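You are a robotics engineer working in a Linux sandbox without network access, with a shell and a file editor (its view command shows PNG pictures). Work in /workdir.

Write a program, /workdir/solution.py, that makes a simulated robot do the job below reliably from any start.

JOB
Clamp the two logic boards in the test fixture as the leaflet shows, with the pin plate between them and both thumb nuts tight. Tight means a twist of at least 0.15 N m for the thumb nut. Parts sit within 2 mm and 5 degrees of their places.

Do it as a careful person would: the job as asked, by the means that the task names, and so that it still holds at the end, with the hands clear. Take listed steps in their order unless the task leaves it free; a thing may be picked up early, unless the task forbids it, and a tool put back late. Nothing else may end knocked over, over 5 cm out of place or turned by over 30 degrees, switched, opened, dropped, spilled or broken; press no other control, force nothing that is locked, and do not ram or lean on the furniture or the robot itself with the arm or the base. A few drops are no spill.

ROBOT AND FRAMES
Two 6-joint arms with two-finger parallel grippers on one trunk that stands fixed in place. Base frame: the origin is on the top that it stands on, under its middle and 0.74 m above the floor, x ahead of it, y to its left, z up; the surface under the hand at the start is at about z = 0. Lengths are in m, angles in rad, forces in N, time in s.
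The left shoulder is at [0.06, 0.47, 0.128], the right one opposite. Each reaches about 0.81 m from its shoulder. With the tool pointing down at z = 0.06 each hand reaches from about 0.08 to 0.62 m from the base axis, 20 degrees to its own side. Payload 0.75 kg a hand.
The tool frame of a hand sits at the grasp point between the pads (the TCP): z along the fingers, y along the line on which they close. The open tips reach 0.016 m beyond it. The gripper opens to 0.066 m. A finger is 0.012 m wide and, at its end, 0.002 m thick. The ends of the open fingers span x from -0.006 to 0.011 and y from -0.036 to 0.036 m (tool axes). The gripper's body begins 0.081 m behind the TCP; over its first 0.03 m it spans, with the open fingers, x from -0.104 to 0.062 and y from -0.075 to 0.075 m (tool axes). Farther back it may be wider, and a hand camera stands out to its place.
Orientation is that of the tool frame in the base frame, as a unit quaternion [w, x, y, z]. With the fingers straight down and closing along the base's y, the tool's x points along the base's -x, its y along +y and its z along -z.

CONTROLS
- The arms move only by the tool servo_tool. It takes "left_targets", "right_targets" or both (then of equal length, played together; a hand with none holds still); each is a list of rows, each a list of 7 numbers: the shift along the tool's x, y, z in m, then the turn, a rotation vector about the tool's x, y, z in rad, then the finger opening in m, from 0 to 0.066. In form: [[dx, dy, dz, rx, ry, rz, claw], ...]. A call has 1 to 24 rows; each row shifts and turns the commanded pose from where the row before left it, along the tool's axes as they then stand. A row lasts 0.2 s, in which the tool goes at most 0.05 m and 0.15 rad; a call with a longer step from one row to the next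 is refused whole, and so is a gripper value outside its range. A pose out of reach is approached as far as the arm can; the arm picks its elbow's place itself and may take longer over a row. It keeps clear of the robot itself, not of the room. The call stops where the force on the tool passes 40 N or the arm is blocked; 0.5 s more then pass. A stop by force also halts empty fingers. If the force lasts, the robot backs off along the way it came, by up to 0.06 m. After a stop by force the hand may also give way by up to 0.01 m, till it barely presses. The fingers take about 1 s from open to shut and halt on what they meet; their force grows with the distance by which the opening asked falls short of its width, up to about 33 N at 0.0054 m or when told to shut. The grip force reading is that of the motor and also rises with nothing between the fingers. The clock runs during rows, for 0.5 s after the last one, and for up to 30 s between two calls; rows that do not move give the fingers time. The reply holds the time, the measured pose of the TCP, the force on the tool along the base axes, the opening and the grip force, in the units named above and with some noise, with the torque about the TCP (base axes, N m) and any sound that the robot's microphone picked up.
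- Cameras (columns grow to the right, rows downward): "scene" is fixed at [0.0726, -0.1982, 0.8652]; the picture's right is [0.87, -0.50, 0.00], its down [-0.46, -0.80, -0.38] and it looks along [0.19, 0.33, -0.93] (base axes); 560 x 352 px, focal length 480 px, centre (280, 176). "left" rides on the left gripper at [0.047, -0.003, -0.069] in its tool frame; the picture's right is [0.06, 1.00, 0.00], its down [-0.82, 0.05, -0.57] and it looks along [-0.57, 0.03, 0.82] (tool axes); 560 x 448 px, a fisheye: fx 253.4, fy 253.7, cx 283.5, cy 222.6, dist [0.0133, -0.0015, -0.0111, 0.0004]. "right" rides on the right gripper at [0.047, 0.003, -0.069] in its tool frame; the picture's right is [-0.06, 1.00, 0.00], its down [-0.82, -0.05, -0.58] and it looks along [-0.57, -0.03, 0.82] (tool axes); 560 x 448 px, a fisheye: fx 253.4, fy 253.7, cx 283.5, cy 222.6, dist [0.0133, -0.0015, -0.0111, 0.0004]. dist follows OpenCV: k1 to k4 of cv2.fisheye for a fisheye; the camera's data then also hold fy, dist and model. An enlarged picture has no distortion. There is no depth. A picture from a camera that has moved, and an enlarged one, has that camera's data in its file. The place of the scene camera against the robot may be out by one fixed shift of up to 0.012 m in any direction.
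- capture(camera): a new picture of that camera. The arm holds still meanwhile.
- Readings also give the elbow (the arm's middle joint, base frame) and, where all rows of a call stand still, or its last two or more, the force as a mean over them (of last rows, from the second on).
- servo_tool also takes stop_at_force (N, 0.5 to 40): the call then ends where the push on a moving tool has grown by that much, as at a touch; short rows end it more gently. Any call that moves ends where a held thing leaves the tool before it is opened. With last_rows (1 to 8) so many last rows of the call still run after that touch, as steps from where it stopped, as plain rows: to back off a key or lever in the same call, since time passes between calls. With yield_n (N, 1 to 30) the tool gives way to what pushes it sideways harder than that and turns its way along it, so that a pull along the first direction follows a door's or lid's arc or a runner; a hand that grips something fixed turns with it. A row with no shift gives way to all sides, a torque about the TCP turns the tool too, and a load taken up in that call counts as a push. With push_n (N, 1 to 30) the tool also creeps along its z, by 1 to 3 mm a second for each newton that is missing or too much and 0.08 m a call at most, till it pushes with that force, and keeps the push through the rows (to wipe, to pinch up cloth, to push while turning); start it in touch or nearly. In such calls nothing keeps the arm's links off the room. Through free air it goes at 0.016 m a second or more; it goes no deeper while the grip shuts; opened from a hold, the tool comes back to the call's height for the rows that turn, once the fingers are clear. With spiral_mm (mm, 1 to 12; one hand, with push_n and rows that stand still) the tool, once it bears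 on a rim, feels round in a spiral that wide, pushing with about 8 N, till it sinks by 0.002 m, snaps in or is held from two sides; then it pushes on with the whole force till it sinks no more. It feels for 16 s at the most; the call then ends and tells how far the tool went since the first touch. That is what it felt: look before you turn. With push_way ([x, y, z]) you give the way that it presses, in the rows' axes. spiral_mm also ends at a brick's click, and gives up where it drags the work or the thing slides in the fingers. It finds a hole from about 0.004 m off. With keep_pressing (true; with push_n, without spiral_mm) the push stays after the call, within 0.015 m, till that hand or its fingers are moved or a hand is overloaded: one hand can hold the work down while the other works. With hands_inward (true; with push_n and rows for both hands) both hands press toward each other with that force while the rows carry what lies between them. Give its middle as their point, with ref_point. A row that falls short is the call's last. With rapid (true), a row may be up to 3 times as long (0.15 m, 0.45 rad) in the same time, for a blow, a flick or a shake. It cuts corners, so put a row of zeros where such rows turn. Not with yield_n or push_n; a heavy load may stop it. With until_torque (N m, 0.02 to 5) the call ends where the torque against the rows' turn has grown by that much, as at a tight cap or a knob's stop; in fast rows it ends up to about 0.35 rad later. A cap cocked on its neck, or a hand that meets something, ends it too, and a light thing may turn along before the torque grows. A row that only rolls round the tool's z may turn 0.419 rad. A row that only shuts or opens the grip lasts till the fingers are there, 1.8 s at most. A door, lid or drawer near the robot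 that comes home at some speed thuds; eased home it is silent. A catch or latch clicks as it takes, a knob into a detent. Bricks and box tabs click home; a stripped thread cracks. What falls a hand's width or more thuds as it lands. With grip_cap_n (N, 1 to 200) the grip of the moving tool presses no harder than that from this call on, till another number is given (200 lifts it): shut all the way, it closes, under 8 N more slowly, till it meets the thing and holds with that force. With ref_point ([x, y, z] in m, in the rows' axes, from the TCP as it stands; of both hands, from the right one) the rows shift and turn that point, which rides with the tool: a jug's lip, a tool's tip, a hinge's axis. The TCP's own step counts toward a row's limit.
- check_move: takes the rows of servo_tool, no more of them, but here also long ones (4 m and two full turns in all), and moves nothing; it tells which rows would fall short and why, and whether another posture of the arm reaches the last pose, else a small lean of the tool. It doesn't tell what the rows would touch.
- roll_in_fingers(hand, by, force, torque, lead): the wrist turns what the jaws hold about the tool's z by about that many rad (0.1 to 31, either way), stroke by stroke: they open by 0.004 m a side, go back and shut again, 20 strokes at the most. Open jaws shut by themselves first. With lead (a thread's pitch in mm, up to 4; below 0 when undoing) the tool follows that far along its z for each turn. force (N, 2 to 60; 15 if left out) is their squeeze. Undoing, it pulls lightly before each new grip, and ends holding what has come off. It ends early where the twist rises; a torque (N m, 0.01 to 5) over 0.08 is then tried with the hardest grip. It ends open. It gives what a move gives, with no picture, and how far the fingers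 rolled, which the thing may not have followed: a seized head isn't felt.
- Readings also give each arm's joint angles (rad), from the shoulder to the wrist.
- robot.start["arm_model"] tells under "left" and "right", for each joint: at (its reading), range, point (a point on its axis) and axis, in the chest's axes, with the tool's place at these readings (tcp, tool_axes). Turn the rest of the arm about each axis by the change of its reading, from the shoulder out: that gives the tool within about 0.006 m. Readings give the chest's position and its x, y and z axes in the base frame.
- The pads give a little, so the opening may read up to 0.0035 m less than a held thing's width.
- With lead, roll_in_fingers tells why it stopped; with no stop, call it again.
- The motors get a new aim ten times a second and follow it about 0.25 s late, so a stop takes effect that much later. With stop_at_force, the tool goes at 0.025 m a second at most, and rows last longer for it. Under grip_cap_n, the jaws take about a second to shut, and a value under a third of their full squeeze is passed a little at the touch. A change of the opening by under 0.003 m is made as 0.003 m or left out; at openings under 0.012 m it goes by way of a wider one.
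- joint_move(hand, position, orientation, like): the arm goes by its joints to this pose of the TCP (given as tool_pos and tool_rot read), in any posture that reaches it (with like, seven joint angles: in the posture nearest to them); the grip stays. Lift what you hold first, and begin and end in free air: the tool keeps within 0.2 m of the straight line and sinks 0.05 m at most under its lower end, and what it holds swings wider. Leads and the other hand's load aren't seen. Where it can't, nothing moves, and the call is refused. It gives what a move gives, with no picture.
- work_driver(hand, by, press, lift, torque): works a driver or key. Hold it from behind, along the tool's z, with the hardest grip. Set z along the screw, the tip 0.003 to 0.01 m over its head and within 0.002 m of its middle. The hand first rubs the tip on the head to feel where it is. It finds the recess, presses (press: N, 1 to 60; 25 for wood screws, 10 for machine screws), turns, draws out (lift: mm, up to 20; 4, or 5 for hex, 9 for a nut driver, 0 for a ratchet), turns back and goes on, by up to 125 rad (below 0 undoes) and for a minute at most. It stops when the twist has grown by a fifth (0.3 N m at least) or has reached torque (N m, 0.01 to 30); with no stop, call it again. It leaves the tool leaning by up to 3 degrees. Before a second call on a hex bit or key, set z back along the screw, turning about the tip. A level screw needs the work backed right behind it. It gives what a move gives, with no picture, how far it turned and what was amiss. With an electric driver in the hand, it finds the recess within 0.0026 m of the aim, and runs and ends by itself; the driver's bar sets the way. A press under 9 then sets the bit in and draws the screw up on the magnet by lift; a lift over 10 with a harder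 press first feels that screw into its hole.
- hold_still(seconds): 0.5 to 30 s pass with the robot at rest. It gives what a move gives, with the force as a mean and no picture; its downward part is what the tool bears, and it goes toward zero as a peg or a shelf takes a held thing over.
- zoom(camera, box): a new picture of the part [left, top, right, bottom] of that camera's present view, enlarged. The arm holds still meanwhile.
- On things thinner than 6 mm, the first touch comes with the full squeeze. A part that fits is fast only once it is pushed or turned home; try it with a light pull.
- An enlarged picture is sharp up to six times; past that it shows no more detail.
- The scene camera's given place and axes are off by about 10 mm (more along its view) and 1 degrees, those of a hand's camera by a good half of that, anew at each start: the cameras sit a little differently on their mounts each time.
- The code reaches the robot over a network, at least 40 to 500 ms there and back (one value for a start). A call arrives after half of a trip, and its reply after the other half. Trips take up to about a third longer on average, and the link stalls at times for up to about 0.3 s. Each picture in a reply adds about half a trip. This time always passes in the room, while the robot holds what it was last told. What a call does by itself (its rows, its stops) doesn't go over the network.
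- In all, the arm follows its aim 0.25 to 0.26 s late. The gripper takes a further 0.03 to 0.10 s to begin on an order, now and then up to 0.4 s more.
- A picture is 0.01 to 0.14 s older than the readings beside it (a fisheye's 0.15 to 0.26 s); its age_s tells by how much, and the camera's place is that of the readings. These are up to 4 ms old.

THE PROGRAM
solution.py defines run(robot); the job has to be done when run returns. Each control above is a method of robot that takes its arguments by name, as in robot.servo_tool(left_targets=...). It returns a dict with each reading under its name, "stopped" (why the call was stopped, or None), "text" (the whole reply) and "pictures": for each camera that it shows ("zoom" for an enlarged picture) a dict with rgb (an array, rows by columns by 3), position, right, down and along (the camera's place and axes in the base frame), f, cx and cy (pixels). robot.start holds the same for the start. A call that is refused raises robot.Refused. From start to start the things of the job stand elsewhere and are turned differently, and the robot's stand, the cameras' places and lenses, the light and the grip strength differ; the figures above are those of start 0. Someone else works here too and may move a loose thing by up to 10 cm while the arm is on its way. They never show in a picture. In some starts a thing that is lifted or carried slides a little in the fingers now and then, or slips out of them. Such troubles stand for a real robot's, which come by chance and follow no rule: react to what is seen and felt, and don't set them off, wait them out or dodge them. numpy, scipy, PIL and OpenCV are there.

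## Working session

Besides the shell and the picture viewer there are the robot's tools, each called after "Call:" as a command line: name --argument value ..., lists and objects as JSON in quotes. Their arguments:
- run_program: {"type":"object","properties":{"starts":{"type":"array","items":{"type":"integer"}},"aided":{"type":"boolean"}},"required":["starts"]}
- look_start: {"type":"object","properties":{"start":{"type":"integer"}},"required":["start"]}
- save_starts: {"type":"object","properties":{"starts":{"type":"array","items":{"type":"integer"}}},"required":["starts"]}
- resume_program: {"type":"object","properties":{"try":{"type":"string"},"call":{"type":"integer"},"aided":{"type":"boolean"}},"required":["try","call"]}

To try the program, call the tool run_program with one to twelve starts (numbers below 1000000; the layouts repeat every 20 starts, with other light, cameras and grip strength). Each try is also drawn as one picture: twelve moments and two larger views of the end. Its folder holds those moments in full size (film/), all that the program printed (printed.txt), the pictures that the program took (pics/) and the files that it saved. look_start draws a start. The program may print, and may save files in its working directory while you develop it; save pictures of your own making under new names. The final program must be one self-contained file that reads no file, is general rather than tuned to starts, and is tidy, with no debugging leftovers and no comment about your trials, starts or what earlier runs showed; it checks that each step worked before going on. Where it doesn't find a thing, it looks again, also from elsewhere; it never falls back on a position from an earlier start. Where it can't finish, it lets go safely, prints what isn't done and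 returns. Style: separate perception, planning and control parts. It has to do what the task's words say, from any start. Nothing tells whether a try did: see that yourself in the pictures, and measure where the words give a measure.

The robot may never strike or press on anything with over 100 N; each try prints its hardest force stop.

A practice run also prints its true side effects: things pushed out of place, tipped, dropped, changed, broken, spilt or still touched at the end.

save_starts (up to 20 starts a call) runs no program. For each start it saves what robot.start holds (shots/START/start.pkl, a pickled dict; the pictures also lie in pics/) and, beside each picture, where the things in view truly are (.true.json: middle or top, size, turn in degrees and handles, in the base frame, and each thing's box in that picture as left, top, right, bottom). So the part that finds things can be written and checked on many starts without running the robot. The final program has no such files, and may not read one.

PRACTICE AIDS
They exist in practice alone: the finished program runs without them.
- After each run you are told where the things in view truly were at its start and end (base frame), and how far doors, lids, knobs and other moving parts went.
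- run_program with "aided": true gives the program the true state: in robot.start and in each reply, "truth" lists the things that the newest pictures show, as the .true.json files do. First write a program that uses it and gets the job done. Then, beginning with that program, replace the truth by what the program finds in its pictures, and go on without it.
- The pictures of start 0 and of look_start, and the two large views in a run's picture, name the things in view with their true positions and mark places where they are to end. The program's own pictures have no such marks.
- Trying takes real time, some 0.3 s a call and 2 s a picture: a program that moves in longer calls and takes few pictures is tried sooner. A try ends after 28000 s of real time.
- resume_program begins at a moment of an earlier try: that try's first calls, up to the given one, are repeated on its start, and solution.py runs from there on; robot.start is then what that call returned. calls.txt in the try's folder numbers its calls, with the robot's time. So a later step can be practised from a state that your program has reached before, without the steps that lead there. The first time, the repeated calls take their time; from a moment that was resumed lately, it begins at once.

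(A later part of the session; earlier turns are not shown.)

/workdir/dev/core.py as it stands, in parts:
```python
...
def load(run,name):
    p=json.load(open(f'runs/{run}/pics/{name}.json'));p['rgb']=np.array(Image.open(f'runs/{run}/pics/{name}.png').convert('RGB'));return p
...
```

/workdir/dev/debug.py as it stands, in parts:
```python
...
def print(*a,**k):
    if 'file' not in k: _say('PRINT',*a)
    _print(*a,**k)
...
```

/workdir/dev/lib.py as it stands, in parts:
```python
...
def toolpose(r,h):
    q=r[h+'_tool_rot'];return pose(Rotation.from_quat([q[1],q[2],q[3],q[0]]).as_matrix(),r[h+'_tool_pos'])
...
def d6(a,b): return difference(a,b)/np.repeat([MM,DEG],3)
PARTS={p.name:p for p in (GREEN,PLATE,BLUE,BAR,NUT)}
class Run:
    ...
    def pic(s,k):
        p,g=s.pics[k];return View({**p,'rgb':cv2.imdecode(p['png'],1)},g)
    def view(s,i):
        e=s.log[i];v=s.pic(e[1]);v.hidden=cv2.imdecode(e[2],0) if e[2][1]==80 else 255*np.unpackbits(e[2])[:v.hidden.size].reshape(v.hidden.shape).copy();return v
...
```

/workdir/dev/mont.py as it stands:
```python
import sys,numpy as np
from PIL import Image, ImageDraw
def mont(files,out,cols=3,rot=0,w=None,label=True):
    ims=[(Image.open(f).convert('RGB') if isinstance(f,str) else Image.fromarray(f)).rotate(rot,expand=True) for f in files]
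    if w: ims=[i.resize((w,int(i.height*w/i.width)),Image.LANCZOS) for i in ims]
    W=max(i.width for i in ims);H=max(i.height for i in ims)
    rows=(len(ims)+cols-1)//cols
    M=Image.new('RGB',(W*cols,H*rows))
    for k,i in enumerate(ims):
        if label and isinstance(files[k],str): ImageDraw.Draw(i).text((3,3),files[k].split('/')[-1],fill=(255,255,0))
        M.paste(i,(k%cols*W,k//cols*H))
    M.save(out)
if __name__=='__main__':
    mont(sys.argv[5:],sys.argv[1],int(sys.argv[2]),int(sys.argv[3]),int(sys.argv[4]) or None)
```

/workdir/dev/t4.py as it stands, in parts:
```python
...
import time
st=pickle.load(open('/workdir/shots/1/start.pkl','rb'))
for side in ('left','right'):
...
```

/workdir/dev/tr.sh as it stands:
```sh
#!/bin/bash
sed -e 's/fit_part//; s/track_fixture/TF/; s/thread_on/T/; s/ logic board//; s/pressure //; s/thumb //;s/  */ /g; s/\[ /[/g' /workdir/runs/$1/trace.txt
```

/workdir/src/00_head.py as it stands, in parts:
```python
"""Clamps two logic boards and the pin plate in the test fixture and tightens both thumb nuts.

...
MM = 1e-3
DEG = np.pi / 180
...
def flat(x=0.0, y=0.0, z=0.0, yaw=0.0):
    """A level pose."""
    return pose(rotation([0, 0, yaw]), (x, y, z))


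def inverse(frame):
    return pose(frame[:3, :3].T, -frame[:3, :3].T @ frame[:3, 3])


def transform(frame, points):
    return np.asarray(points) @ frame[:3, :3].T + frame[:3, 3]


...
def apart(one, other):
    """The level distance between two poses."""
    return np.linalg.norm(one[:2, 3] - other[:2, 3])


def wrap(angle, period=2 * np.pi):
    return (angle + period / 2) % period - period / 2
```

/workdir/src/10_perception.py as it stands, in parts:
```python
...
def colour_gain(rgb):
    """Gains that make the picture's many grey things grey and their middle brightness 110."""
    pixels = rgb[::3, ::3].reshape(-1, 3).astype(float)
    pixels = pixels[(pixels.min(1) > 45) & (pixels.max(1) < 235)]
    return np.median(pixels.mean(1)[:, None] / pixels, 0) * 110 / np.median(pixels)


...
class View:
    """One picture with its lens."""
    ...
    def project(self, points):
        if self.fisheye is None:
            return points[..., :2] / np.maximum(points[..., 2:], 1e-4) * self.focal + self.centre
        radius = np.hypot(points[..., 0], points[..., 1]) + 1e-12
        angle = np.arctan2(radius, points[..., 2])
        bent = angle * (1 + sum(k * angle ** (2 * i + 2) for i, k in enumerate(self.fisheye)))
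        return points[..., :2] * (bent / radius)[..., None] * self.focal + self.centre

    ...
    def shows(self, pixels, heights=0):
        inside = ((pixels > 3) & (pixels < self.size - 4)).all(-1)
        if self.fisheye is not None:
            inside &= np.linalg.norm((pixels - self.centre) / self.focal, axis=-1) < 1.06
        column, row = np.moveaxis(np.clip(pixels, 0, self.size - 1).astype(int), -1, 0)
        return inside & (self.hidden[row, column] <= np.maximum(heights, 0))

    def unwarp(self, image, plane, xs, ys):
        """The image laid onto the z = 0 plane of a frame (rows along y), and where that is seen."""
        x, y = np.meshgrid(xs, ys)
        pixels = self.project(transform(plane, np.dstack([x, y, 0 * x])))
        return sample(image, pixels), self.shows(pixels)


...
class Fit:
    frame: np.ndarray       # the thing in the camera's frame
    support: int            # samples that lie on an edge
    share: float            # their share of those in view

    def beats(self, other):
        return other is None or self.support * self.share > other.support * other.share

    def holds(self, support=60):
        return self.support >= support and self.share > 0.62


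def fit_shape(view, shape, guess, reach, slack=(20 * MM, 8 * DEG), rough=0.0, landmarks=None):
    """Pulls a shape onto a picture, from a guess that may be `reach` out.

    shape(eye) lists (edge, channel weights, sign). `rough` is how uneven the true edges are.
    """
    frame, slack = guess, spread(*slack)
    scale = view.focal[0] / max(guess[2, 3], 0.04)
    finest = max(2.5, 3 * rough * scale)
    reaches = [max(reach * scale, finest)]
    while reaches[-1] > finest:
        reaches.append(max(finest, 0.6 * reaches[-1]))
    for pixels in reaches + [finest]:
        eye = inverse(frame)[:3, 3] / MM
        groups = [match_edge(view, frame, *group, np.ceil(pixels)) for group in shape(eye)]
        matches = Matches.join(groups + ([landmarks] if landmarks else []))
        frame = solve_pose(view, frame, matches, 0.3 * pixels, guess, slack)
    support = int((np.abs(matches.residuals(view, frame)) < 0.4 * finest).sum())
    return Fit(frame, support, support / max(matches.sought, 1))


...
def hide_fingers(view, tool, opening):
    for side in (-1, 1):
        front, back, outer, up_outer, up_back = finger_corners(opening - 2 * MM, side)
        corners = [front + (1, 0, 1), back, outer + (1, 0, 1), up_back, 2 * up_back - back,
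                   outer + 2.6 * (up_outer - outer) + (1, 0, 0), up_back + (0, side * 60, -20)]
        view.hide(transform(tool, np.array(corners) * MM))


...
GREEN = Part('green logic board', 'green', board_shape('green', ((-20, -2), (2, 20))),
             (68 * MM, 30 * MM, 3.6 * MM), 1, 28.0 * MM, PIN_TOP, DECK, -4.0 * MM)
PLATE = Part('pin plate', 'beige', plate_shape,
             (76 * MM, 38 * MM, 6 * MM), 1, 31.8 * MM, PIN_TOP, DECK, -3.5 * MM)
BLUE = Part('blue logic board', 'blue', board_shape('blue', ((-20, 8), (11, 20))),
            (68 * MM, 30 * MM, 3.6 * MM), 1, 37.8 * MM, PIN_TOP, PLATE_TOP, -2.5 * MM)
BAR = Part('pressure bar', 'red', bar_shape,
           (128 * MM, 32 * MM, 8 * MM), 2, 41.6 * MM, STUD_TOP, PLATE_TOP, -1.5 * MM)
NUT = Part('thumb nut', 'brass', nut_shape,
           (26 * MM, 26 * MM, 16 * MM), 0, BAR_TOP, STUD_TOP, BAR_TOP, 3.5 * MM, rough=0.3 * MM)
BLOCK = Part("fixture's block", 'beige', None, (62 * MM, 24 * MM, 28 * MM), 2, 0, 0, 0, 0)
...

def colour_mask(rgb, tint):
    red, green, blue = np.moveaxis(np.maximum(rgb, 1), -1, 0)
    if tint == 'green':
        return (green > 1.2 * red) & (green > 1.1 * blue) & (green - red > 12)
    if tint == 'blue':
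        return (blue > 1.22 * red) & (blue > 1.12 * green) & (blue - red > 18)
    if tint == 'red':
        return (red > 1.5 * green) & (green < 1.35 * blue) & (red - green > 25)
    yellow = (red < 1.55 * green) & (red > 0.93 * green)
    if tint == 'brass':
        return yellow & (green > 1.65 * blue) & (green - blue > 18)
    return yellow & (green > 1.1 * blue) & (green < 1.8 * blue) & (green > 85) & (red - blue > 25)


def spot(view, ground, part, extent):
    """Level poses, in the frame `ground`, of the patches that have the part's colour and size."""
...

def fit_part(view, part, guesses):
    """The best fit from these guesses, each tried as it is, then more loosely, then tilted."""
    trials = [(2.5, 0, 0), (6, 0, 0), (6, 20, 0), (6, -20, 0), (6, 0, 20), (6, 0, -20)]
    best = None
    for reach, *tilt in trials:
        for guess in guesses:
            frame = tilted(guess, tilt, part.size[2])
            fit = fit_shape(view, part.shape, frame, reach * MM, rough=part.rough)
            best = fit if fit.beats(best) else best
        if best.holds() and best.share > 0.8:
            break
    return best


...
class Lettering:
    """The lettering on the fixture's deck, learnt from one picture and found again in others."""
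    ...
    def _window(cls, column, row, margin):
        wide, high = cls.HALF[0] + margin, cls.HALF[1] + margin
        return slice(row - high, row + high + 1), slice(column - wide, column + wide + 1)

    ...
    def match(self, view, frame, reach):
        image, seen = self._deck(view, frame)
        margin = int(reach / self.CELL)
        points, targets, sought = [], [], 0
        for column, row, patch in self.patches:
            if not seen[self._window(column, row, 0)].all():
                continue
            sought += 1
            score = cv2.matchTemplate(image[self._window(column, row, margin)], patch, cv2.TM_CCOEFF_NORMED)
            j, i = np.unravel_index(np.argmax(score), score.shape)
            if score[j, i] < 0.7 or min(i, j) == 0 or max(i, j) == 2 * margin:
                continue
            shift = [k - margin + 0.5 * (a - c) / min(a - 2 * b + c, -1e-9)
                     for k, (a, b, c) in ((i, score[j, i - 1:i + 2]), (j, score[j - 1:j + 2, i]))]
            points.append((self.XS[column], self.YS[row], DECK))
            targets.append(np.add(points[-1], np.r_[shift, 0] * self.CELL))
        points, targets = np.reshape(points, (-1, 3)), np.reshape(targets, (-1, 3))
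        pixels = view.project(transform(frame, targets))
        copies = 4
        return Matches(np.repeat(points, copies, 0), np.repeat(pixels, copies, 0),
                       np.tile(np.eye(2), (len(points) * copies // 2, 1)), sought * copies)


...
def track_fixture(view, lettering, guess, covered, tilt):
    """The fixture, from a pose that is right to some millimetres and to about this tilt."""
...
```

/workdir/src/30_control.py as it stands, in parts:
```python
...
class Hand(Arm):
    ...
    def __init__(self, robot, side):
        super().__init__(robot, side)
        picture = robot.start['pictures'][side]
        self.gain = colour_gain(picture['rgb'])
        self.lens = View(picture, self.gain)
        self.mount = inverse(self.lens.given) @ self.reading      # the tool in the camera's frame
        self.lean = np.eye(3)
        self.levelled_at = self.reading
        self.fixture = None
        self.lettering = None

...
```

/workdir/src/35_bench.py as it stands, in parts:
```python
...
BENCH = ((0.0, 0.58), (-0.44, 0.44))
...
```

View /workdir/pics/b.png

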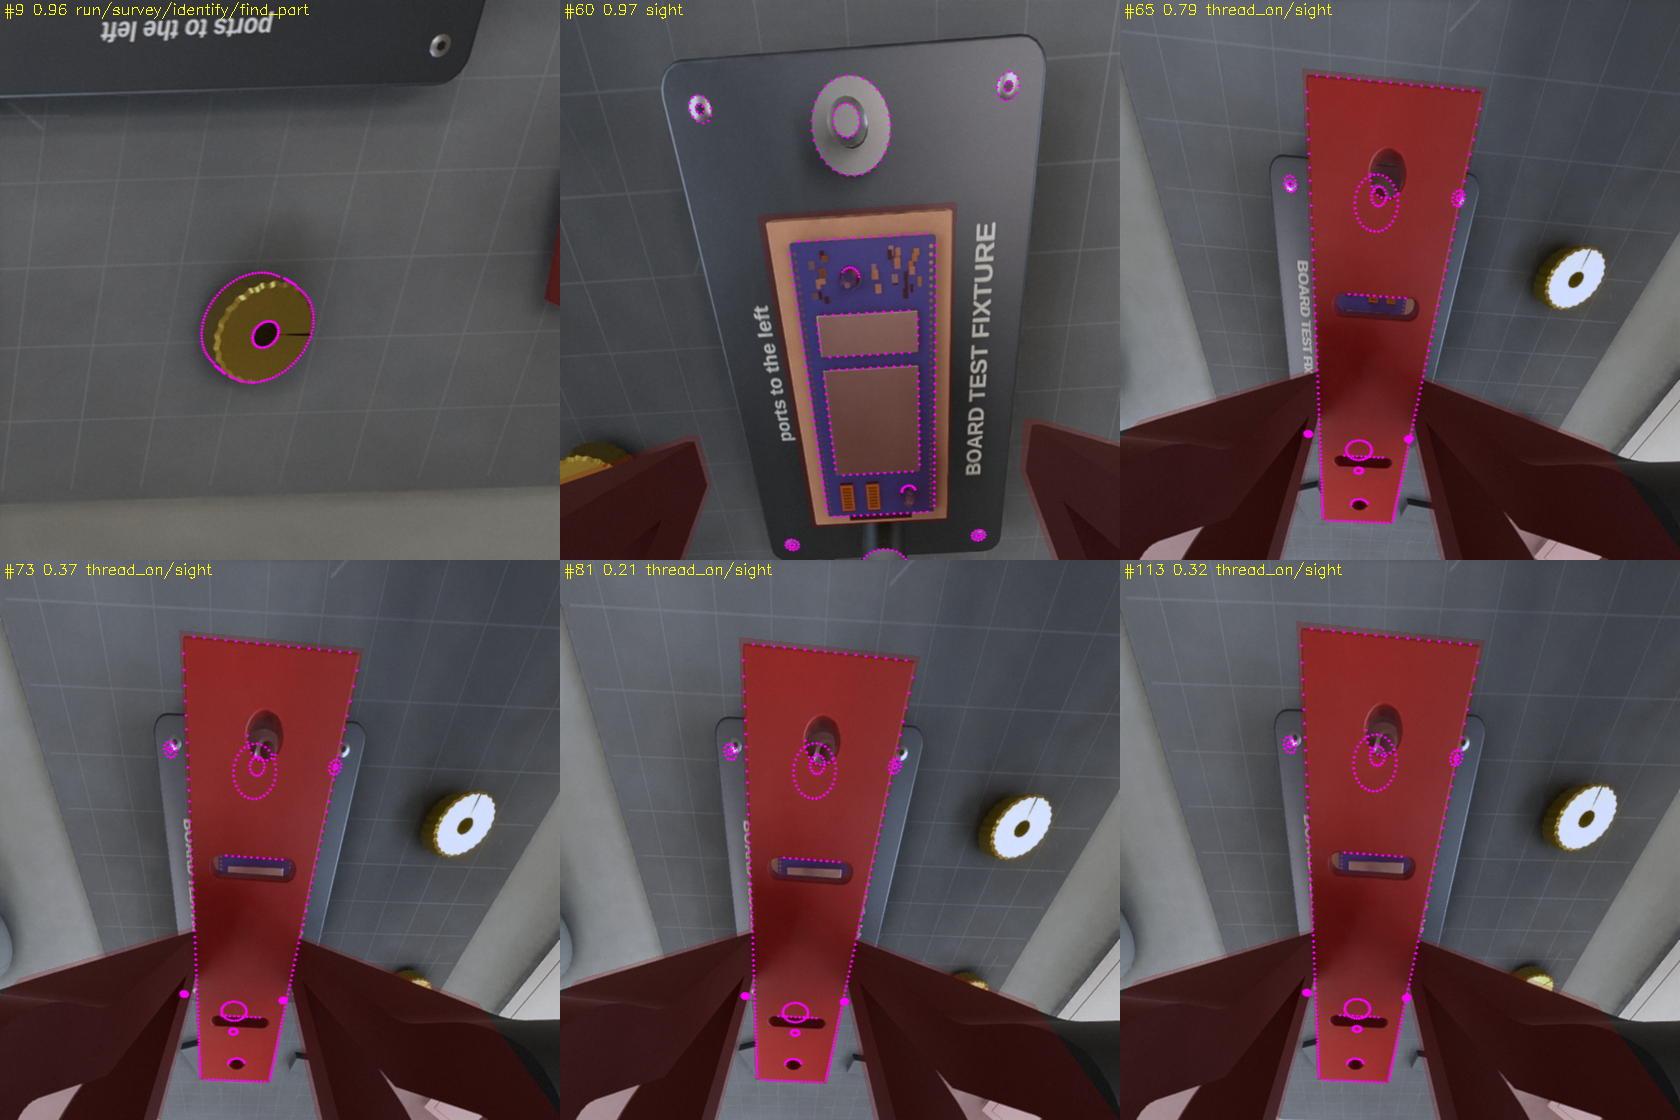

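View /workdir/pics/a.png

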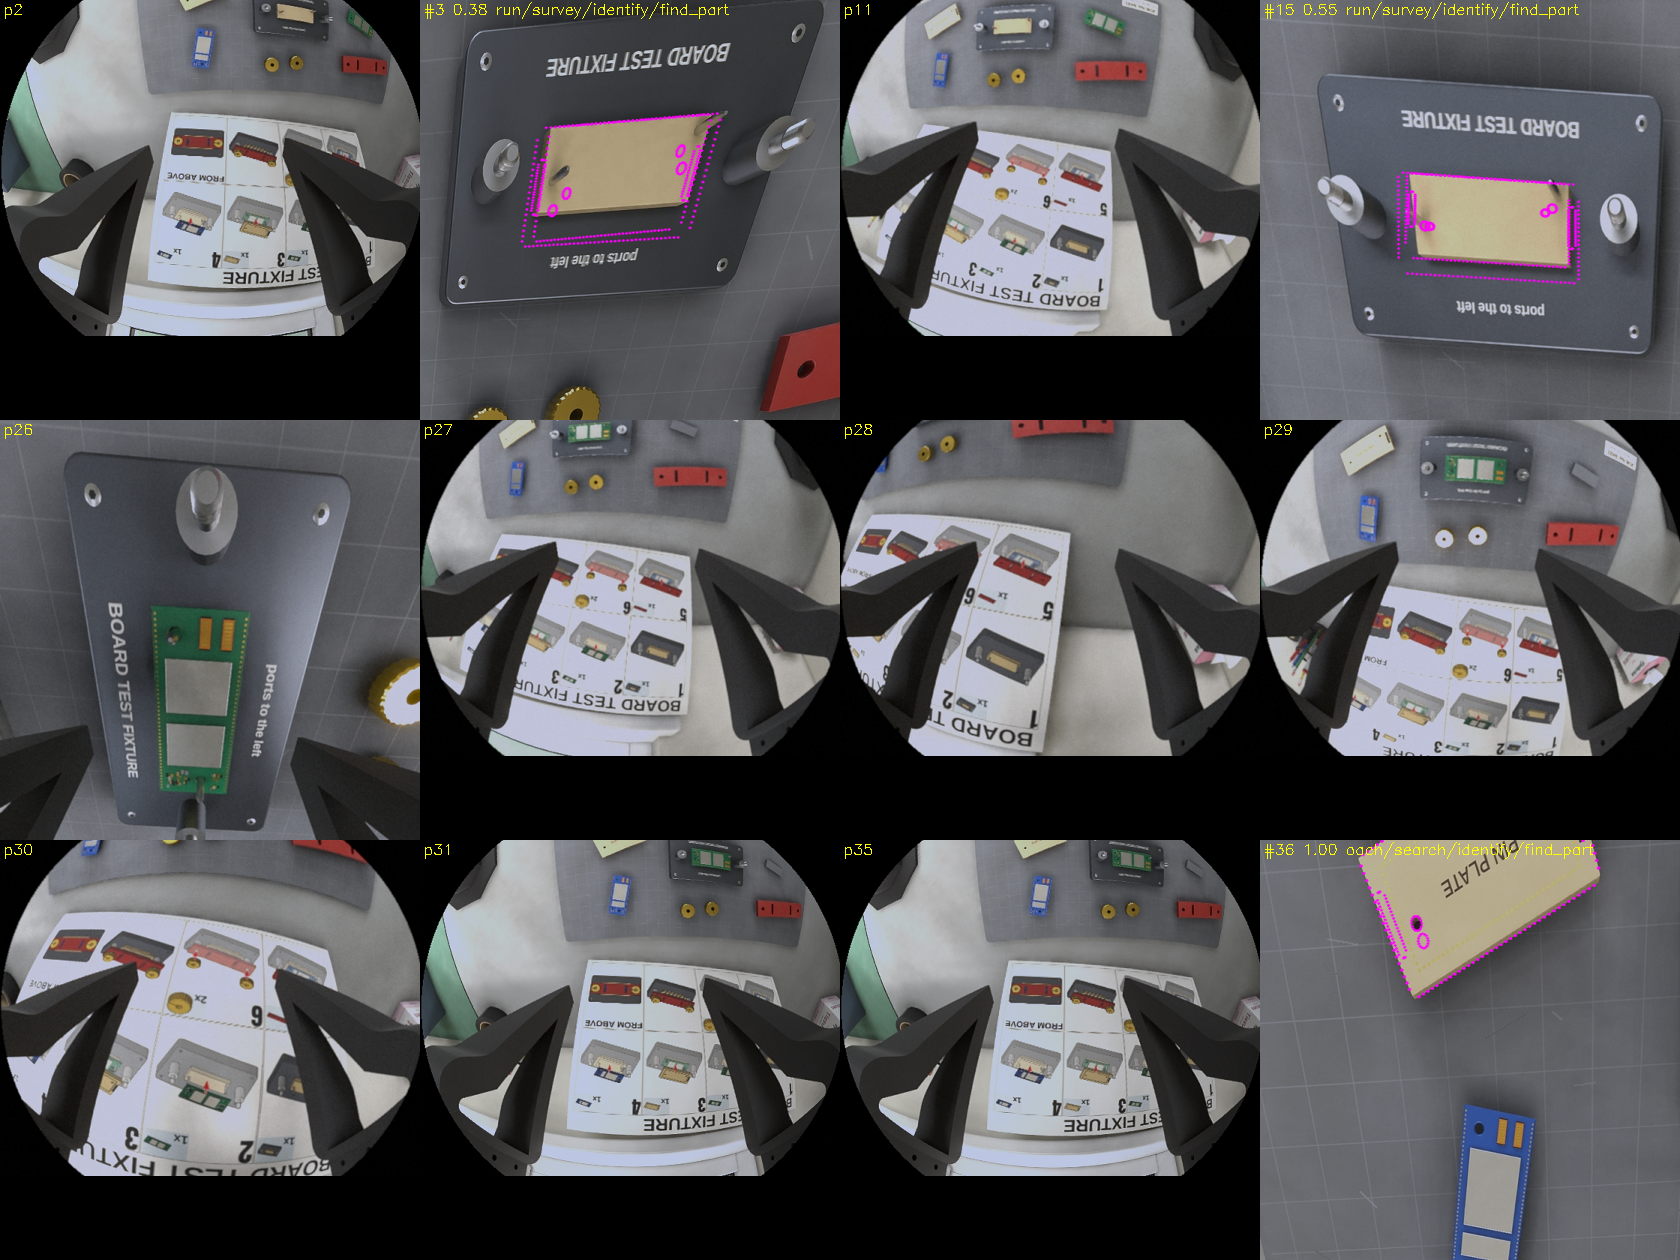

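```bash
cd /workdir && for r in 017_start0 017_start14 019_start15 019_start8 019_start4; do echo -n "$r: "; dev/tr.sh $r | grep -A1 -E 'T/sight: bar' | grep TF | sed 's/.*n=/n=/' | tr '\n' ' '; echo; done; cat > /tmp/f.py <<'E'
exec(open('/workdir/dev/lib.py').read())
r=Run('019_start8')
for k,(x,y) in ((11,(137,28)),(11,(232,36)),(29,(143,38)),(27,(128,20)),(31,(235,8))):
    v=r.pic(k);print(k,v.rgb[y-2:y+3,x-2:x+3].mean((0,1)),r.pics[k][1], 'board',v.rgb[y+40:y+44,x+30:x+34].mean((0,1)))
E
python3 /tmp/f.py; ls dev shots | head -70
```

```text
017_start0: n=26 share=0.70 n=36 share=0.80 n=61 share=0.87 n=58 share=0.87 n=57 share=0.86 n=64 share=0.85 n=61 share=0.88 n=62 share=0.87 n=59 share=0.87 n=61 share=0.87 n=60 share=0.87 n=60 share=0.88 n=57 share=0.85 n=62 share=0.89 
017_start14: n=31 share=0.89 n=35 share=0.95 n=37 share=0.97 n=64 share=0.96 n=64 share=1.00 
019_start15: n=54 share=1.00 n=69 share=0.97 n=85 share=0.99 n=80 share=0.98 n=81 share=0.99 n=81 share=0.99 
019_start8: n=27 share=0.82 n=46 share=0.82 n=44 share=0.81 n=45 share=0.82 n=70 share=0.92 
019_start4: n=36 share=0.90 n=49 share=0.91 n=51 share=0.91 n=49 share=0.91 n=48 share=0.89 n=63 share=0.91 n=71 share=0.93 n=73 share=0.91 
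11 [192.18 194.45 182.5 ] [0.76 0.77 0.86] board [132.62 135.03 144.66]
11 [192.58 195.55 163.5 ] [0.76 0.77 0.86] board [ 99.23  99.93 105.52]
29 [191.76 192.91 171.27] [0.76 0.77 0.86] board [132.52 135.27 144.56]
27 [192.88 195.58 181.27] [0.76 0.77 0.86] board [125.61 128.55 137.39]
31 [158.4  162.14 147.22] [0.74 0.78 0.89] board [ 63.22  91.17 161.59]
dev:
a7.py
a7b.py
a7c.py
a8.py
ba0.py
ba1.py
ba2.py
ba3.py
ba4.py
ba5.py
ba6.py
bands.py
base.py
build.sh
core.py
debug.py
drift.py
e1.pkl
exp1.py
exp2.py
exp3.py
exp4.py
exp5.py
f0.pkl
fixposes.pkl
fixposes2.pkl
kin.py
kinematics.py
lagplot.py
lib.py
mont.py
partposes.pkl
plot.py
show.py
src_v1
t1.py
t2.py
t3.py
t4.py
tr.sh

shots:
0
1
10
11
12
13
14
15
16
17
18
19
2
3
4
5
6
7
8
9
```

Call:
save_starts --starts '[20,21,22,23,24,25,26,27,28,29,30,31,32,33,34,35,36,37,38,39]'

```text
shots/20: start.pkl, pics/000_scene.true.json, pics/000_right.true.json, pics/000_left.true.json
shots/21: start.pkl, pics/000_scene.true.json, pics/000_right.true.json, pics/000_left.true.json
shots/22: start.pkl, pics/000_scene.true.json, pics/000_right.true.json, pics/000_left.true.json
shots/23: start.pkl, pics/000_scene.true.json, pics/000_right.true.json, pics/000_left.true.json
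shots/24: start.pkl, pics/000_scene.true.json, pics/000_right.true.json, pics/000_left.true.json
shots/25: start.pkl, pics/000_scene.true.json, pics/000_right.true.json, pics/000_left.true.json
shots/26: start.pkl, pics/000_scene.true.json, pics/000_right.true.json, pics/000_left.true.json
shots/27: start.pkl, pics/000_scene.true.json, pics/000_right.true.json, pics/000_left.true.json
shots/28: start.pkl, pics/000_scene.true.json, pics/000_right.true.json, pics/000_left.true.json
shots/29: start.pkl, pics/000_scene.true.json, pics/000_right.true.json, pics/000_left.true.json
shots/30: start.pkl, pics/000_scene.true.json, pics/000_right.true.json, pics/000_left.true.json
shots/31: start.pkl, pics/000_scene.true.json, pics/000_right.true.json, pics/000_left.true.json
shots/32: start.pkl, pics/000_scene.true.json, pics/000_right.true.json, pics/000_left.true.json
shots/33: start.pkl, pics/000_scene.true.json, pics/000_right.true.json, pics/000_left.true.json
shots/34: start.pkl, pics/000_scene.true.json, pics/000_right.true.json, pics/000_left.true.json
shots/35: start.pkl, pics/000_scene.true.json, pics/000_right.true.json, pics/000_left.true.json
shots/36: start.pkl, pics/000_scene.true.json, pics/000_right.true.json, pics/000_left.true.json
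shots/37: start.pkl, pics/000_scene.true.json, pics/000_right.true.json, pics/000_left.true.json
shots/38: start.pkl, pics/000_scene.true.json, pics/000_right.true.json, pics/000_left.true.json
shots/39: start.pkl, pics/000_scene.true.json, pics/000_right.true.json, pics/000_left.true.json
```

Call:
save_starts --starts '[40,41,42,43,44,45,46,47,48,49,50,51,52,53,54,55,56,57,58,59]'

```text
shots/40: start.pkl, pics/000_scene.true.json, pics/000_right.true.json, pics/000_left.true.json
shots/41: start.pkl, pics/000_scene.true.json, pics/000_right.true.json, pics/000_left.true.json
shots/42: start.pkl, pics/000_scene.true.json, pics/000_right.true.json, pics/000_left.true.json
shots/43: start.pkl, pics/000_scene.true.json, pics/000_right.true.json, pics/000_left.true.json
shots/44: start.pkl, pics/000_scene.true.json, pics/000_right.true.json, pics/000_left.true.json
shots/45: start.pkl, pics/000_scene.true.json, pics/000_right.true.json, pics/000_left.true.json
shots/46: start.pkl, pics/000_scene.true.json, pics/000_right.true.json, pics/000_left.true.json
shots/47: start.pkl, pics/000_scene.true.json, pics/000_right.true.json, pics/000_left.true.json
shots/48: start.pkl, pics/000_scene.true.json, pics/000_right.true.json, pics/000_left.true.json
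shots/49: start.pkl, pics/000_scene.true.json, pics/000_right.true.json, pics/000_left.true.json
shots/50: start.pkl, pics/000_scene.true.json, pics/000_right.true.json, pics/000_left.true.json
shots/51: start.pkl, pics/000_scene.true.json, pics/000_right.true.json, pics/000_left.true.json
shots/52: start.pkl, pics/000_scene.true.json, pics/000_right.true.json, pics/000_left.true.json
shots/53: start.pkl, pics/000_scene.true.json, pics/000_right.true.json, pics/000_left.true.json
shots/54: start.pkl, pics/000_scene.true.json, pics/000_right.true.json, pics/000_left.true.json
shots/55: start.pkl, pics/000_scene.true.json, pics/000_right.true.json, pics/000_left.true.json
shots/56: start.pkl, pics/000_scene.true.json, pics/000_right.true.json, pics/000_left.true.json
shots/57: start.pkl, pics/000_scene.true.json, pics/000_right.true.json, pics/000_left.true.json
shots/58: start.pkl, pics/000_scene.true.json, pics/000_right.true.json, pics/000_left.true.json
shots/59: start.pkl, pics/000_scene.true.json, pics/000_right.true.json, pics/000_left.true.json
```

Call:
save_starts --starts '[60,61,62,63,64,65,66,67,68,69,70,71,72,73,74,75,76,77,78,79]'

```text
shots/60: start.pkl, pics/000_scene.true.json, pics/000_right.true.json, pics/000_left.true.json
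shots/61: start.pkl, pics/000_scene.true.json, pics/000_right.true.json, pics/000_left.true.json
shots/62: start.pkl, pics/000_scene.true.json, pics/000_right.true.json, pics/000_left.true.json
shots/63: start.pkl, pics/000_scene.true.json, pics/000_right.true.json, pics/000_left.true.json
shots/64: start.pkl, pics/000_scene.true.json, pics/000_right.true.json, pics/000_left.true.json
shots/65: start.pkl, pics/000_scene.true.json, pics/000_right.true.json, pics/000_left.true.json
shots/66: start.pkl, pics/000_scene.true.json, pics/000_right.true.json, pics/000_left.true.json
shots/67: start.pkl, pics/000_scene.true.json, pics/000_right.true.json, pics/000_left.true.json
shots/68: start.pkl, pics/000_scene.true.json, pics/000_right.true.json, pics/000_left.true.json
shots/69: start.pkl, pics/000_scene.true.json, pics/000_right.true.json, pics/000_left.true.json
shots/70: start.pkl, pics/000_scene.true.json, pics/000_right.true.json, pics/000_left.true.json
shots/71: start.pkl, pics/000_scene.true.json, pics/000_right.true.json, pics/000_left.true.json
shots/72: start.pkl, pics/000_scene.true.json, pics/000_right.true.json, pics/000_left.true.json
shots/73: start.pkl, pics/000_scene.true.json, pics/000_right.true.json, pics/000_left.true.json
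shots/74: start.pkl, pics/000_scene.true.json, pics/000_right.true.json, pics/000_left.true.json
shots/75: start.pkl, pics/000_scene.true.json, pics/000_right.true.json, pics/000_left.true.json
shots/76: start.pkl, pics/000_scene.true.json, pics/000_right.true.json, pics/000_left.true.json
shots/77: start.pkl, pics/000_scene.true.json, pics/000_right.true.json, pics/000_left.true.json
shots/78: start.pkl, pics/000_scene.true.json, pics/000_right.true.json, pics/000_left.true.json
shots/79: start.pkl, pics/000_scene.true.json, pics/000_right.true.json, pics/000_left.true.json
```

```bash
cd /workdir && ls shots/20 shots/20/pics; head -c 900 shots/20/pics/*left.true.json
```

```text
shots/20:
pics
start.pkl

shots/20/pics:
000_left.json
000_left.png
000_left.true.json
000_right.json
000_right.png
000_right.true.json
000_scene.json
000_scene.png
000_scene.true.json
{"time_s": 0.0, "things": [{"name": "green logic board", "centre": [0.235, 0.175, 0.016], "size": [0.068, 0.03, 0.004], "yaw": -104.0, "tilt": 0, "foot_top_z": [0.014, 0.018], "box": [285, 33, 357, 82]}, {"name": "pin plate", "centre": [0.222, -0.12, 0.017], "size": [0.076, 0.038, 0.006], "yaw": -69.0, "tilt": 0, "foot_top_z": [0.014, 0.02], "box": [58, 27, 123, 95]}, {"name": "blue logic board", "centre": [0.322, -0.125, 0.016], "size": [0.068, 0.03, 0.004], "yaw": -12.0, "tilt": 0, "foot_top_z": [0.014, 0.018], "box": [76, 100, 108, 159]}, {"name": "pressure bar", "centre": [0.32, 0.195, 0.018], "size": [0.128, 0.032, 0.008], "yaw": -81.0, "tilt": 0, "foot_top_z": [0.014, 0.022], "box": [270, 114, 388, 155]}, {"name": "thumb nut", "centre": [0.332, 0.069, 0.014], "size": [0.026, 0.026, 0.016], "yaw": 100.0, "tilt": 0, "foot_top_z": [0.006, 0.022], "box": [205, 122, 230, 148]}, {"name":
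```

```bash
cd /workdir && cat > dev/recall.py <<'E'
exec(open('/workdir/dev/lib.py').read())
miss=[];count={};extra={}
for s in sorted(map(int,os.listdir('/workdir/shots'))):
    st=pickle.load(open(f'/workdir/shots/{s}/start.pkl','rb'))
    for side in ('left','right'):
        p=st['pictures'][side];v=View(p,colour_gain(p['rgb']));tool=toolpose(st,side)
        hide_fingers(v,inverse(v.given)@tool,.066)
        things=json.load(open(f'/workdir/shots/{s}/pics/000_{side}.true.json'))['things']
        for part in (GREEN,PLATE,BLUE,BAR,NUT,BLOCK):
            h=.006 if part is BLOCK else .012
            found=spot(v,inverse(v.given)@flat(z=h),part,BENCH);extra.setdefault(part.name,[]).append(len(found))
            for t in things:
                if t['name']!=(part.name if part is not BLOCK else 'test fixture'): continue
                b=np.array(t['box'],float);cs=np.array([b[[0,1]],b[[2,1]],b[[0,3]],b[[2,3]]])
                if not v.shows(cs).all(): continue
                ok=[i for i,f in enumerate(found) if (lambda q:b[0]<q[0]<b[2] and b[1]<q[1]<b[3])(v.project(transform(inverse(v.given),[*f[:2,3],h+.8*part.size[2]])))]
                c=count.setdefault(part.name,[0,0,0]);c[0]+=1;c[1]+=bool(ok);c[2]=max(c[2],min(ok) if ok else 0)
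                if not ok:
                    m=((b[:2]+b[2:])/2).astype(int);im=np.clip(cv2.getRectSubPix(v.rgb,(130,100),tuple(map(float,m))),0,255).astype(np.uint8)
                    im=cv2.resize(im,None,fx=1.5,fy=1.5);cv2.putText(im,f'{s}{side[0]} {part.name[:9]}',(2,12),0,.45,(255,255,0));miss.append(im)
print(count,{k:(np.mean(v).round(1),max(v)) for k,v in extra.items()})
if miss: mont(miss[:48],'/workdir/pics/a.png',8)
E
python3 dev/recall.py
```

```text
Traceback (most recent call last):
  File "/workdir/dev/recall.py", line 14, in <module>
    b=np.array(t['box'],float);cs=np.array([b[[0,1]],b[[2,1]],b[[0,3]],b[[2,3]]])
               ~^^^^^^^
KeyError: 'box'
```

View /workdir/pics/a.png

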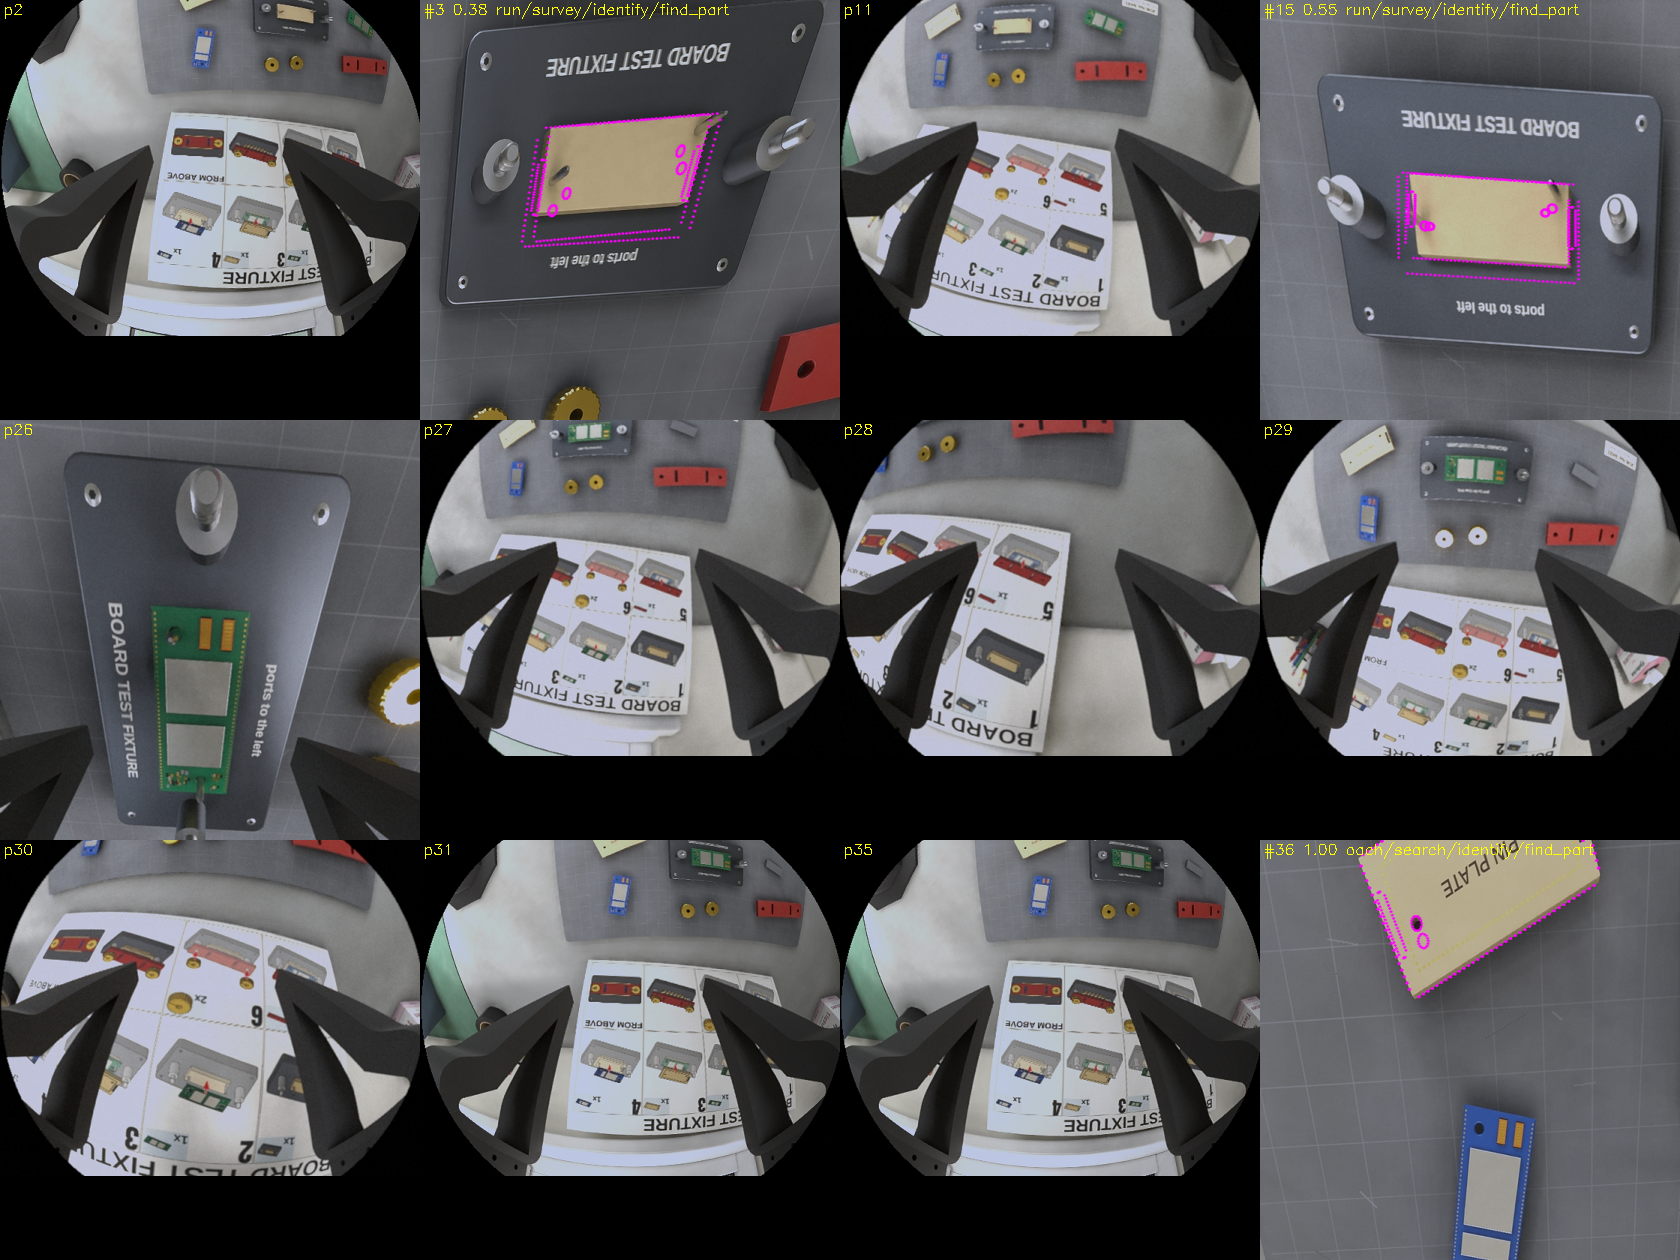

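```bash
cd /workdir && sed -i "s/if t\['name'\]!=/if 'box' not in t or t['name']!=/" dev/recall.py && rm pics/a.png && python3 dev/recall.py
```

```text
{'green logic board': [28, 28, 0], 'blue logic board': [86, 86, 0], 'pressure bar': [78, 78, 1], 'thumb nut': [292, 290, 4], "fixture's block": [17, 16, 0], 'pin plate': [10, 10, 0]} {'green logic board': (np.float64(0.4), 1), 'pin plate': (np.float64(0.9), 2), 'blue logic board': (np.float64(0.9), 2), 'pressure bar': (np.float64(2.0), 4), 'thumb nut': (np.float64(3.5), 8), "fixture's block": (np.float64(1.0), 3)}
```

```bash
cd /workdir && python3 - <<'E'
p='src/10_perception.py';s=open(p).read()
a=s.index('def colour_mask(');b=s.index('def fit_part(')
s=s[:a]+'''def colour_masks(rgb, tint):
    """Where a colour shows, allowing for glare on metal and for beige that the light bleaches."""
    red, green, blue = np.moveaxis(np.maximum(rgb, 1), -1, 0)
    yellow = (red < 1.55 * green) & (red > 0.93 * green)
    if tint == 'red':
        return [(red > 1.5 * green) & (green < 1.35 * blue) & (red - green > 25)]
    if tint == 'beige':
        yellow &= green < 1.8 * blue
        return [yellow & (green > 1.1 * blue) & (green > 85) & (red - blue > 25),
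                yellow & (green > 1.02 * blue) & (green > 140)]
    mask = {'green': (green > 1.2 * red) & (green > 1.1 * blue) & (green - red > 12),
            'blue': (blue > 1.22 * red) & (blue > 1.12 * green) & (blue - red > 18),
            'brass': yellow & (green > 1.65 * blue) & (green - blue > 18)}[tint]
    glare = rgb.min(2) > 1.55 * np.median(green[green > 1] if green.max() > 1 else green)
    return [mask | glare & (cv2.dilate(mask.astype(np.uint8), np.ones((13, 13))) > 0), mask]


def spot(view, ground, part, extent):
    """Level poses, in the frame `ground`, of the patches that have the part's colour and size."""
    length, width, height = part.size
    cell, gaps = 1.0 * MM, 7 if part.tint in ('green', 'blue') else 3
    xs, ys = (np.arange(low, high, cell) for low, high in extent)
    rgb, seen = view.unwarp(view.rgb, ground @ flat(z=0.8 * height), xs, ys)
    patches = []
    for mask in colour_masks(rgb * seen[..., None], part.tint):
        mask = cv2.morphologyEx(mask.astype(np.uint8), cv2.MORPH_CLOSE, np.ones((gaps, gaps)))
        for contour in cv2.findContours(mask, cv2.RETR_EXTERNAL, cv2.CHAIN_APPROX_SIMPLE)[0]:
            (column, row), sides, angle = cv2.minAreaRect(contour)
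            long, short = (max(sides) + 1) * cell, (min(sides) + 1) * cell
            misfit = max(abs(np.log(long / length)), abs(np.log(short / width)))
            if misfit < 0.45:
                yaw = wrap((angle + 90 * (sides[0] < sides[1])) * DEG, np.pi)
                patches.append((misfit, flat(xs[0] + column * cell, ys[0] + row * cell, 0, yaw)))
    found = []
    for _, frame in sorted(patches, key=lambda patch: patch[0]):
        if all(apart(frame, other) > width / 2 for other in found):
            found.append(frame)
    return found


'''+s[b:]
s=s.replace('''        for column, row, patch in self.patches:
            if not seen[self._window(column, row, 0)].all():
                continue
            sought += 1
            score = cv2.matchTemplate(image[self._window(column, row, margin)], patch, cv2.TM_CCOEFF_NORMED)
''','''        for column, row, patch in self.patches:
            lines = np.flatnonzero(seen[self._window(column, row, 0)].all(1))
            if len(lines) < 0.6 * len(patch):
                continue
            sought += 1
            around = image[self._window(column, row, margin)][lines[0]:lines[-1] + 1 + 2 * margin]
            score = cv2.matchTemplate(around, patch[lines[0]:lines[-1] + 1], cv2.TM_CCOEFF_NORMED)
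''')
s=s.replace('''    frame: np.ndarray       # the thing in the camera's frame
    support: int            # samples that lie on an edge
    share: float            # their share of those in view

''','''    frame: np.ndarray       # the thing in the camera's frame
    support: int            # samples that lie on an edge
    in_view: int

    @property
    def share(self):
        return self.support / max(self.in_view, 1)

''')
s=s.replace("return Fit(frame, support, support / max(matches.sought, 1))","return Fit(frame, support, matches.sought)")
open(p,'w').write(s)
E
python3 dev/recall.py
cat > dev/refit.py <<'E'
# re-run logged track_fixture calls with the current code
exec(open('/workdir/dev/lib.py').read())
for n in sys.argv[1:]:
    r=Run(n)
    for i,e in enumerate(r.log):
        if e[0]=='track_fixture' and len(e[3][2])==3 and 'thread_on' in e[6]:
            L=Lettering.__new__(Lettering);L.patches=e[3][0]
            f=track_fixture(r.view(i),L,e[3][1],[PARTS[x] for x in e[3][2]],e[3][3])
            print(n,i,'old',e[5][1],round(e[5][2],2),d6(e[3][1],e[5][0]).round(1),'new',f.support,round(f.share,2),d6(e[3][1],f.frame).round(1))
E
python3 dev/refit.py 019_start5 019_start8 017_start14 019_start4
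```

```text
{'green logic board': [28, 28, 0], 'blue logic board': [86, 86, 0], 'pressure bar': [78, 78, 1], 'thumb nut': [292, 290, 4], "fixture's block": [17, 17, 1], 'pin plate': [10, 10, 0]} {'green logic board': (np.float64(0.4), 1), 'pin plate': (np.float64(1.2), 5), 'blue logic board': (np.float64(0.9), 3), 'pressure bar': (np.float64(2.0), 4), 'thumb nut': (np.float64(3.5), 7), "fixture's block": (np.float64(1.6), 6)}
019_start5 65 old 15 0.79 [-0.  -0.1  0.1  0.  -0.   0.1] new 51 0.93 [ 0.2 -0.5  0.1  0.  -0.  -0.3]
019_start5 73 old 10 0.37 [ 0.5 -1.2 -1.1 -0.   0.1 -1.1] new 10 0.17 [ 0.5 -1.2 -1.1 -0.   0.1 -1.1]
019_start5 81 old 6 0.21 [ 0.1  0.   0.3 -0.   0.   0. ] new 6 0.1 [ 0.1  0.   0.3 -0.   0.   0. ]
019_start5 89 old 11 0.34 [0.5 0.8 1.6 0.4 0.7 0.3] new 11 0.17 [0.5 0.8 1.6 0.4 0.7 0.3]
019_start5 97 old 6 0.32 [ 0.   0.  -0.9  0.  -0.1  0. ] new 6 0.11 [ 0.   0.  -0.9  0.  -0.1  0. ]
019_start5 105 old 7 0.33 [ 0.3  0.2  0.4 -0.   0.  -0. ] new 7 0.12 [ 0.3  0.2  0.4 -0.   0.  -0. ]
019_start5 113 old 8 0.32 [ 0.4 -0.2 -0.   0.   0.  -0.3] new 8 0.15 [ 0.4 -0.2 -0.   0.   0.  -0.3]
019_start8 71 old 27 0.82 [-0.2  0.7 -0.1 -0.  -0.   0.4] new 27 0.82 [-0.2  0.7 -0.1 -0.  -0.   0.4]
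019_start8 73 old 46 0.82 [ 0.6 -0.3  0.2  0.   0.  -0.3] new 74 0.88 [ 0.6 -0.2  0.3 -0.   0.  -0.3]
019_start8 75 old 44 0.81 [ 0.3 -0.4  0.1 -0.   0.  -0.1] new 72 0.89 [ 0.3 -0.4  0.1 -0.   0.  -0.1]
019_start8 77 old 45 0.82 [-0.3 -0.2 -0.1 -0.  -0.  -0.1] new 81 0.9 [-0.3 -0.1 -0.  -0.  -0.  -0. ]
019_start8 79 old 70 0.92 [ 0.1  0.1  0.2 -0.   0.   0. ] new 82 0.92 [ 0.1  0.1  0.2 -0.   0.   0.1]
017_start14 68 old 31 0.89 [ 0.  -0.8  0.1  0.  -0.  -0. ] new 31 0.89 [ 0.  -0.8  0.1  0.  -0.  -0. ]
017_start14 70 old 35 0.95 [-0.   0.6 -0.3 -0.   0.   0.1] new 60 0.97 [-0.   0.7 -0.3 -0.   0.   0.2]
017_start14 72 old 37 0.97 [ 0.1  0.4  0.2  0.   0.  -0.1] new 89 0.99 [ 0.1  0.4  0.2 -0.   0.  -0. ]
017_start14 74 old 64 0.96 [-0.1  0.1 -0.2 -0.   0.  -0. ] new 84 0.97 [-0.1  0.1 -0.2 -0.   0.  -0. ]
017_start14 76 old 64 1.0 [-0.1 -0.2  0.2 -0.   0.   0.1] new 80 1.0 [-0.1 -0.2  0.2 -0.   0.   0.1]
019_start4 71 old 36 0.9 [-0.4 -0.1  0.3 -0.   0.   0.2] new 36 0.9 [-0.4 -0.1  0.3 -0.   0.   0.2]
019_start4 73 old 49 0.91 [-0.1 -0.2  0.1 -0.   0.  -0. ] new 49 0.91 [-0.1 -0.2  0.1 -0.   0.  -0. ]
019_start4 75 old 51 0.91 [ 0.2  0.   0.  -0.  -0.  -0.1] new 91 0.95 [ 0.2  0.1  0.  -0.  -0.  -0.1]
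019_start4 77 old 49 0.91 [ 0.2 -0.2  0.3 -0.   0.  -0.1] new 86 0.95 [ 0.2 -0.2  0.3 -0.  -0.  -0.1]
019_start4 79 old 48 0.89 [-0.1  0.2 -0.3 -0.  -0.   0.1] new 91 0.94 [-0.1  0.3 -0.3 -0.  -0.   0.2]
019_start4 81 old 63 0.91 [ 0.   0.  -0.2 -0.  -0.  -0. ] new 86 0.93 [ 0.   0.1 -0.2 -0.  -0.  -0. ]
019_start4 83 old 71 0.93 [ 0.   0.   0.3 -0.   0.   0.1] new 87 0.95 [ 0.   0.   0.3 -0.   0.   0.1]
019_start4 85 old 73 0.91 [ 0.1 -0.  -0.2 -0.  -0.  -0.1] new 85 0.92 [ 0.1 -0.  -0.2 -0.  -0.  -0. ]
```

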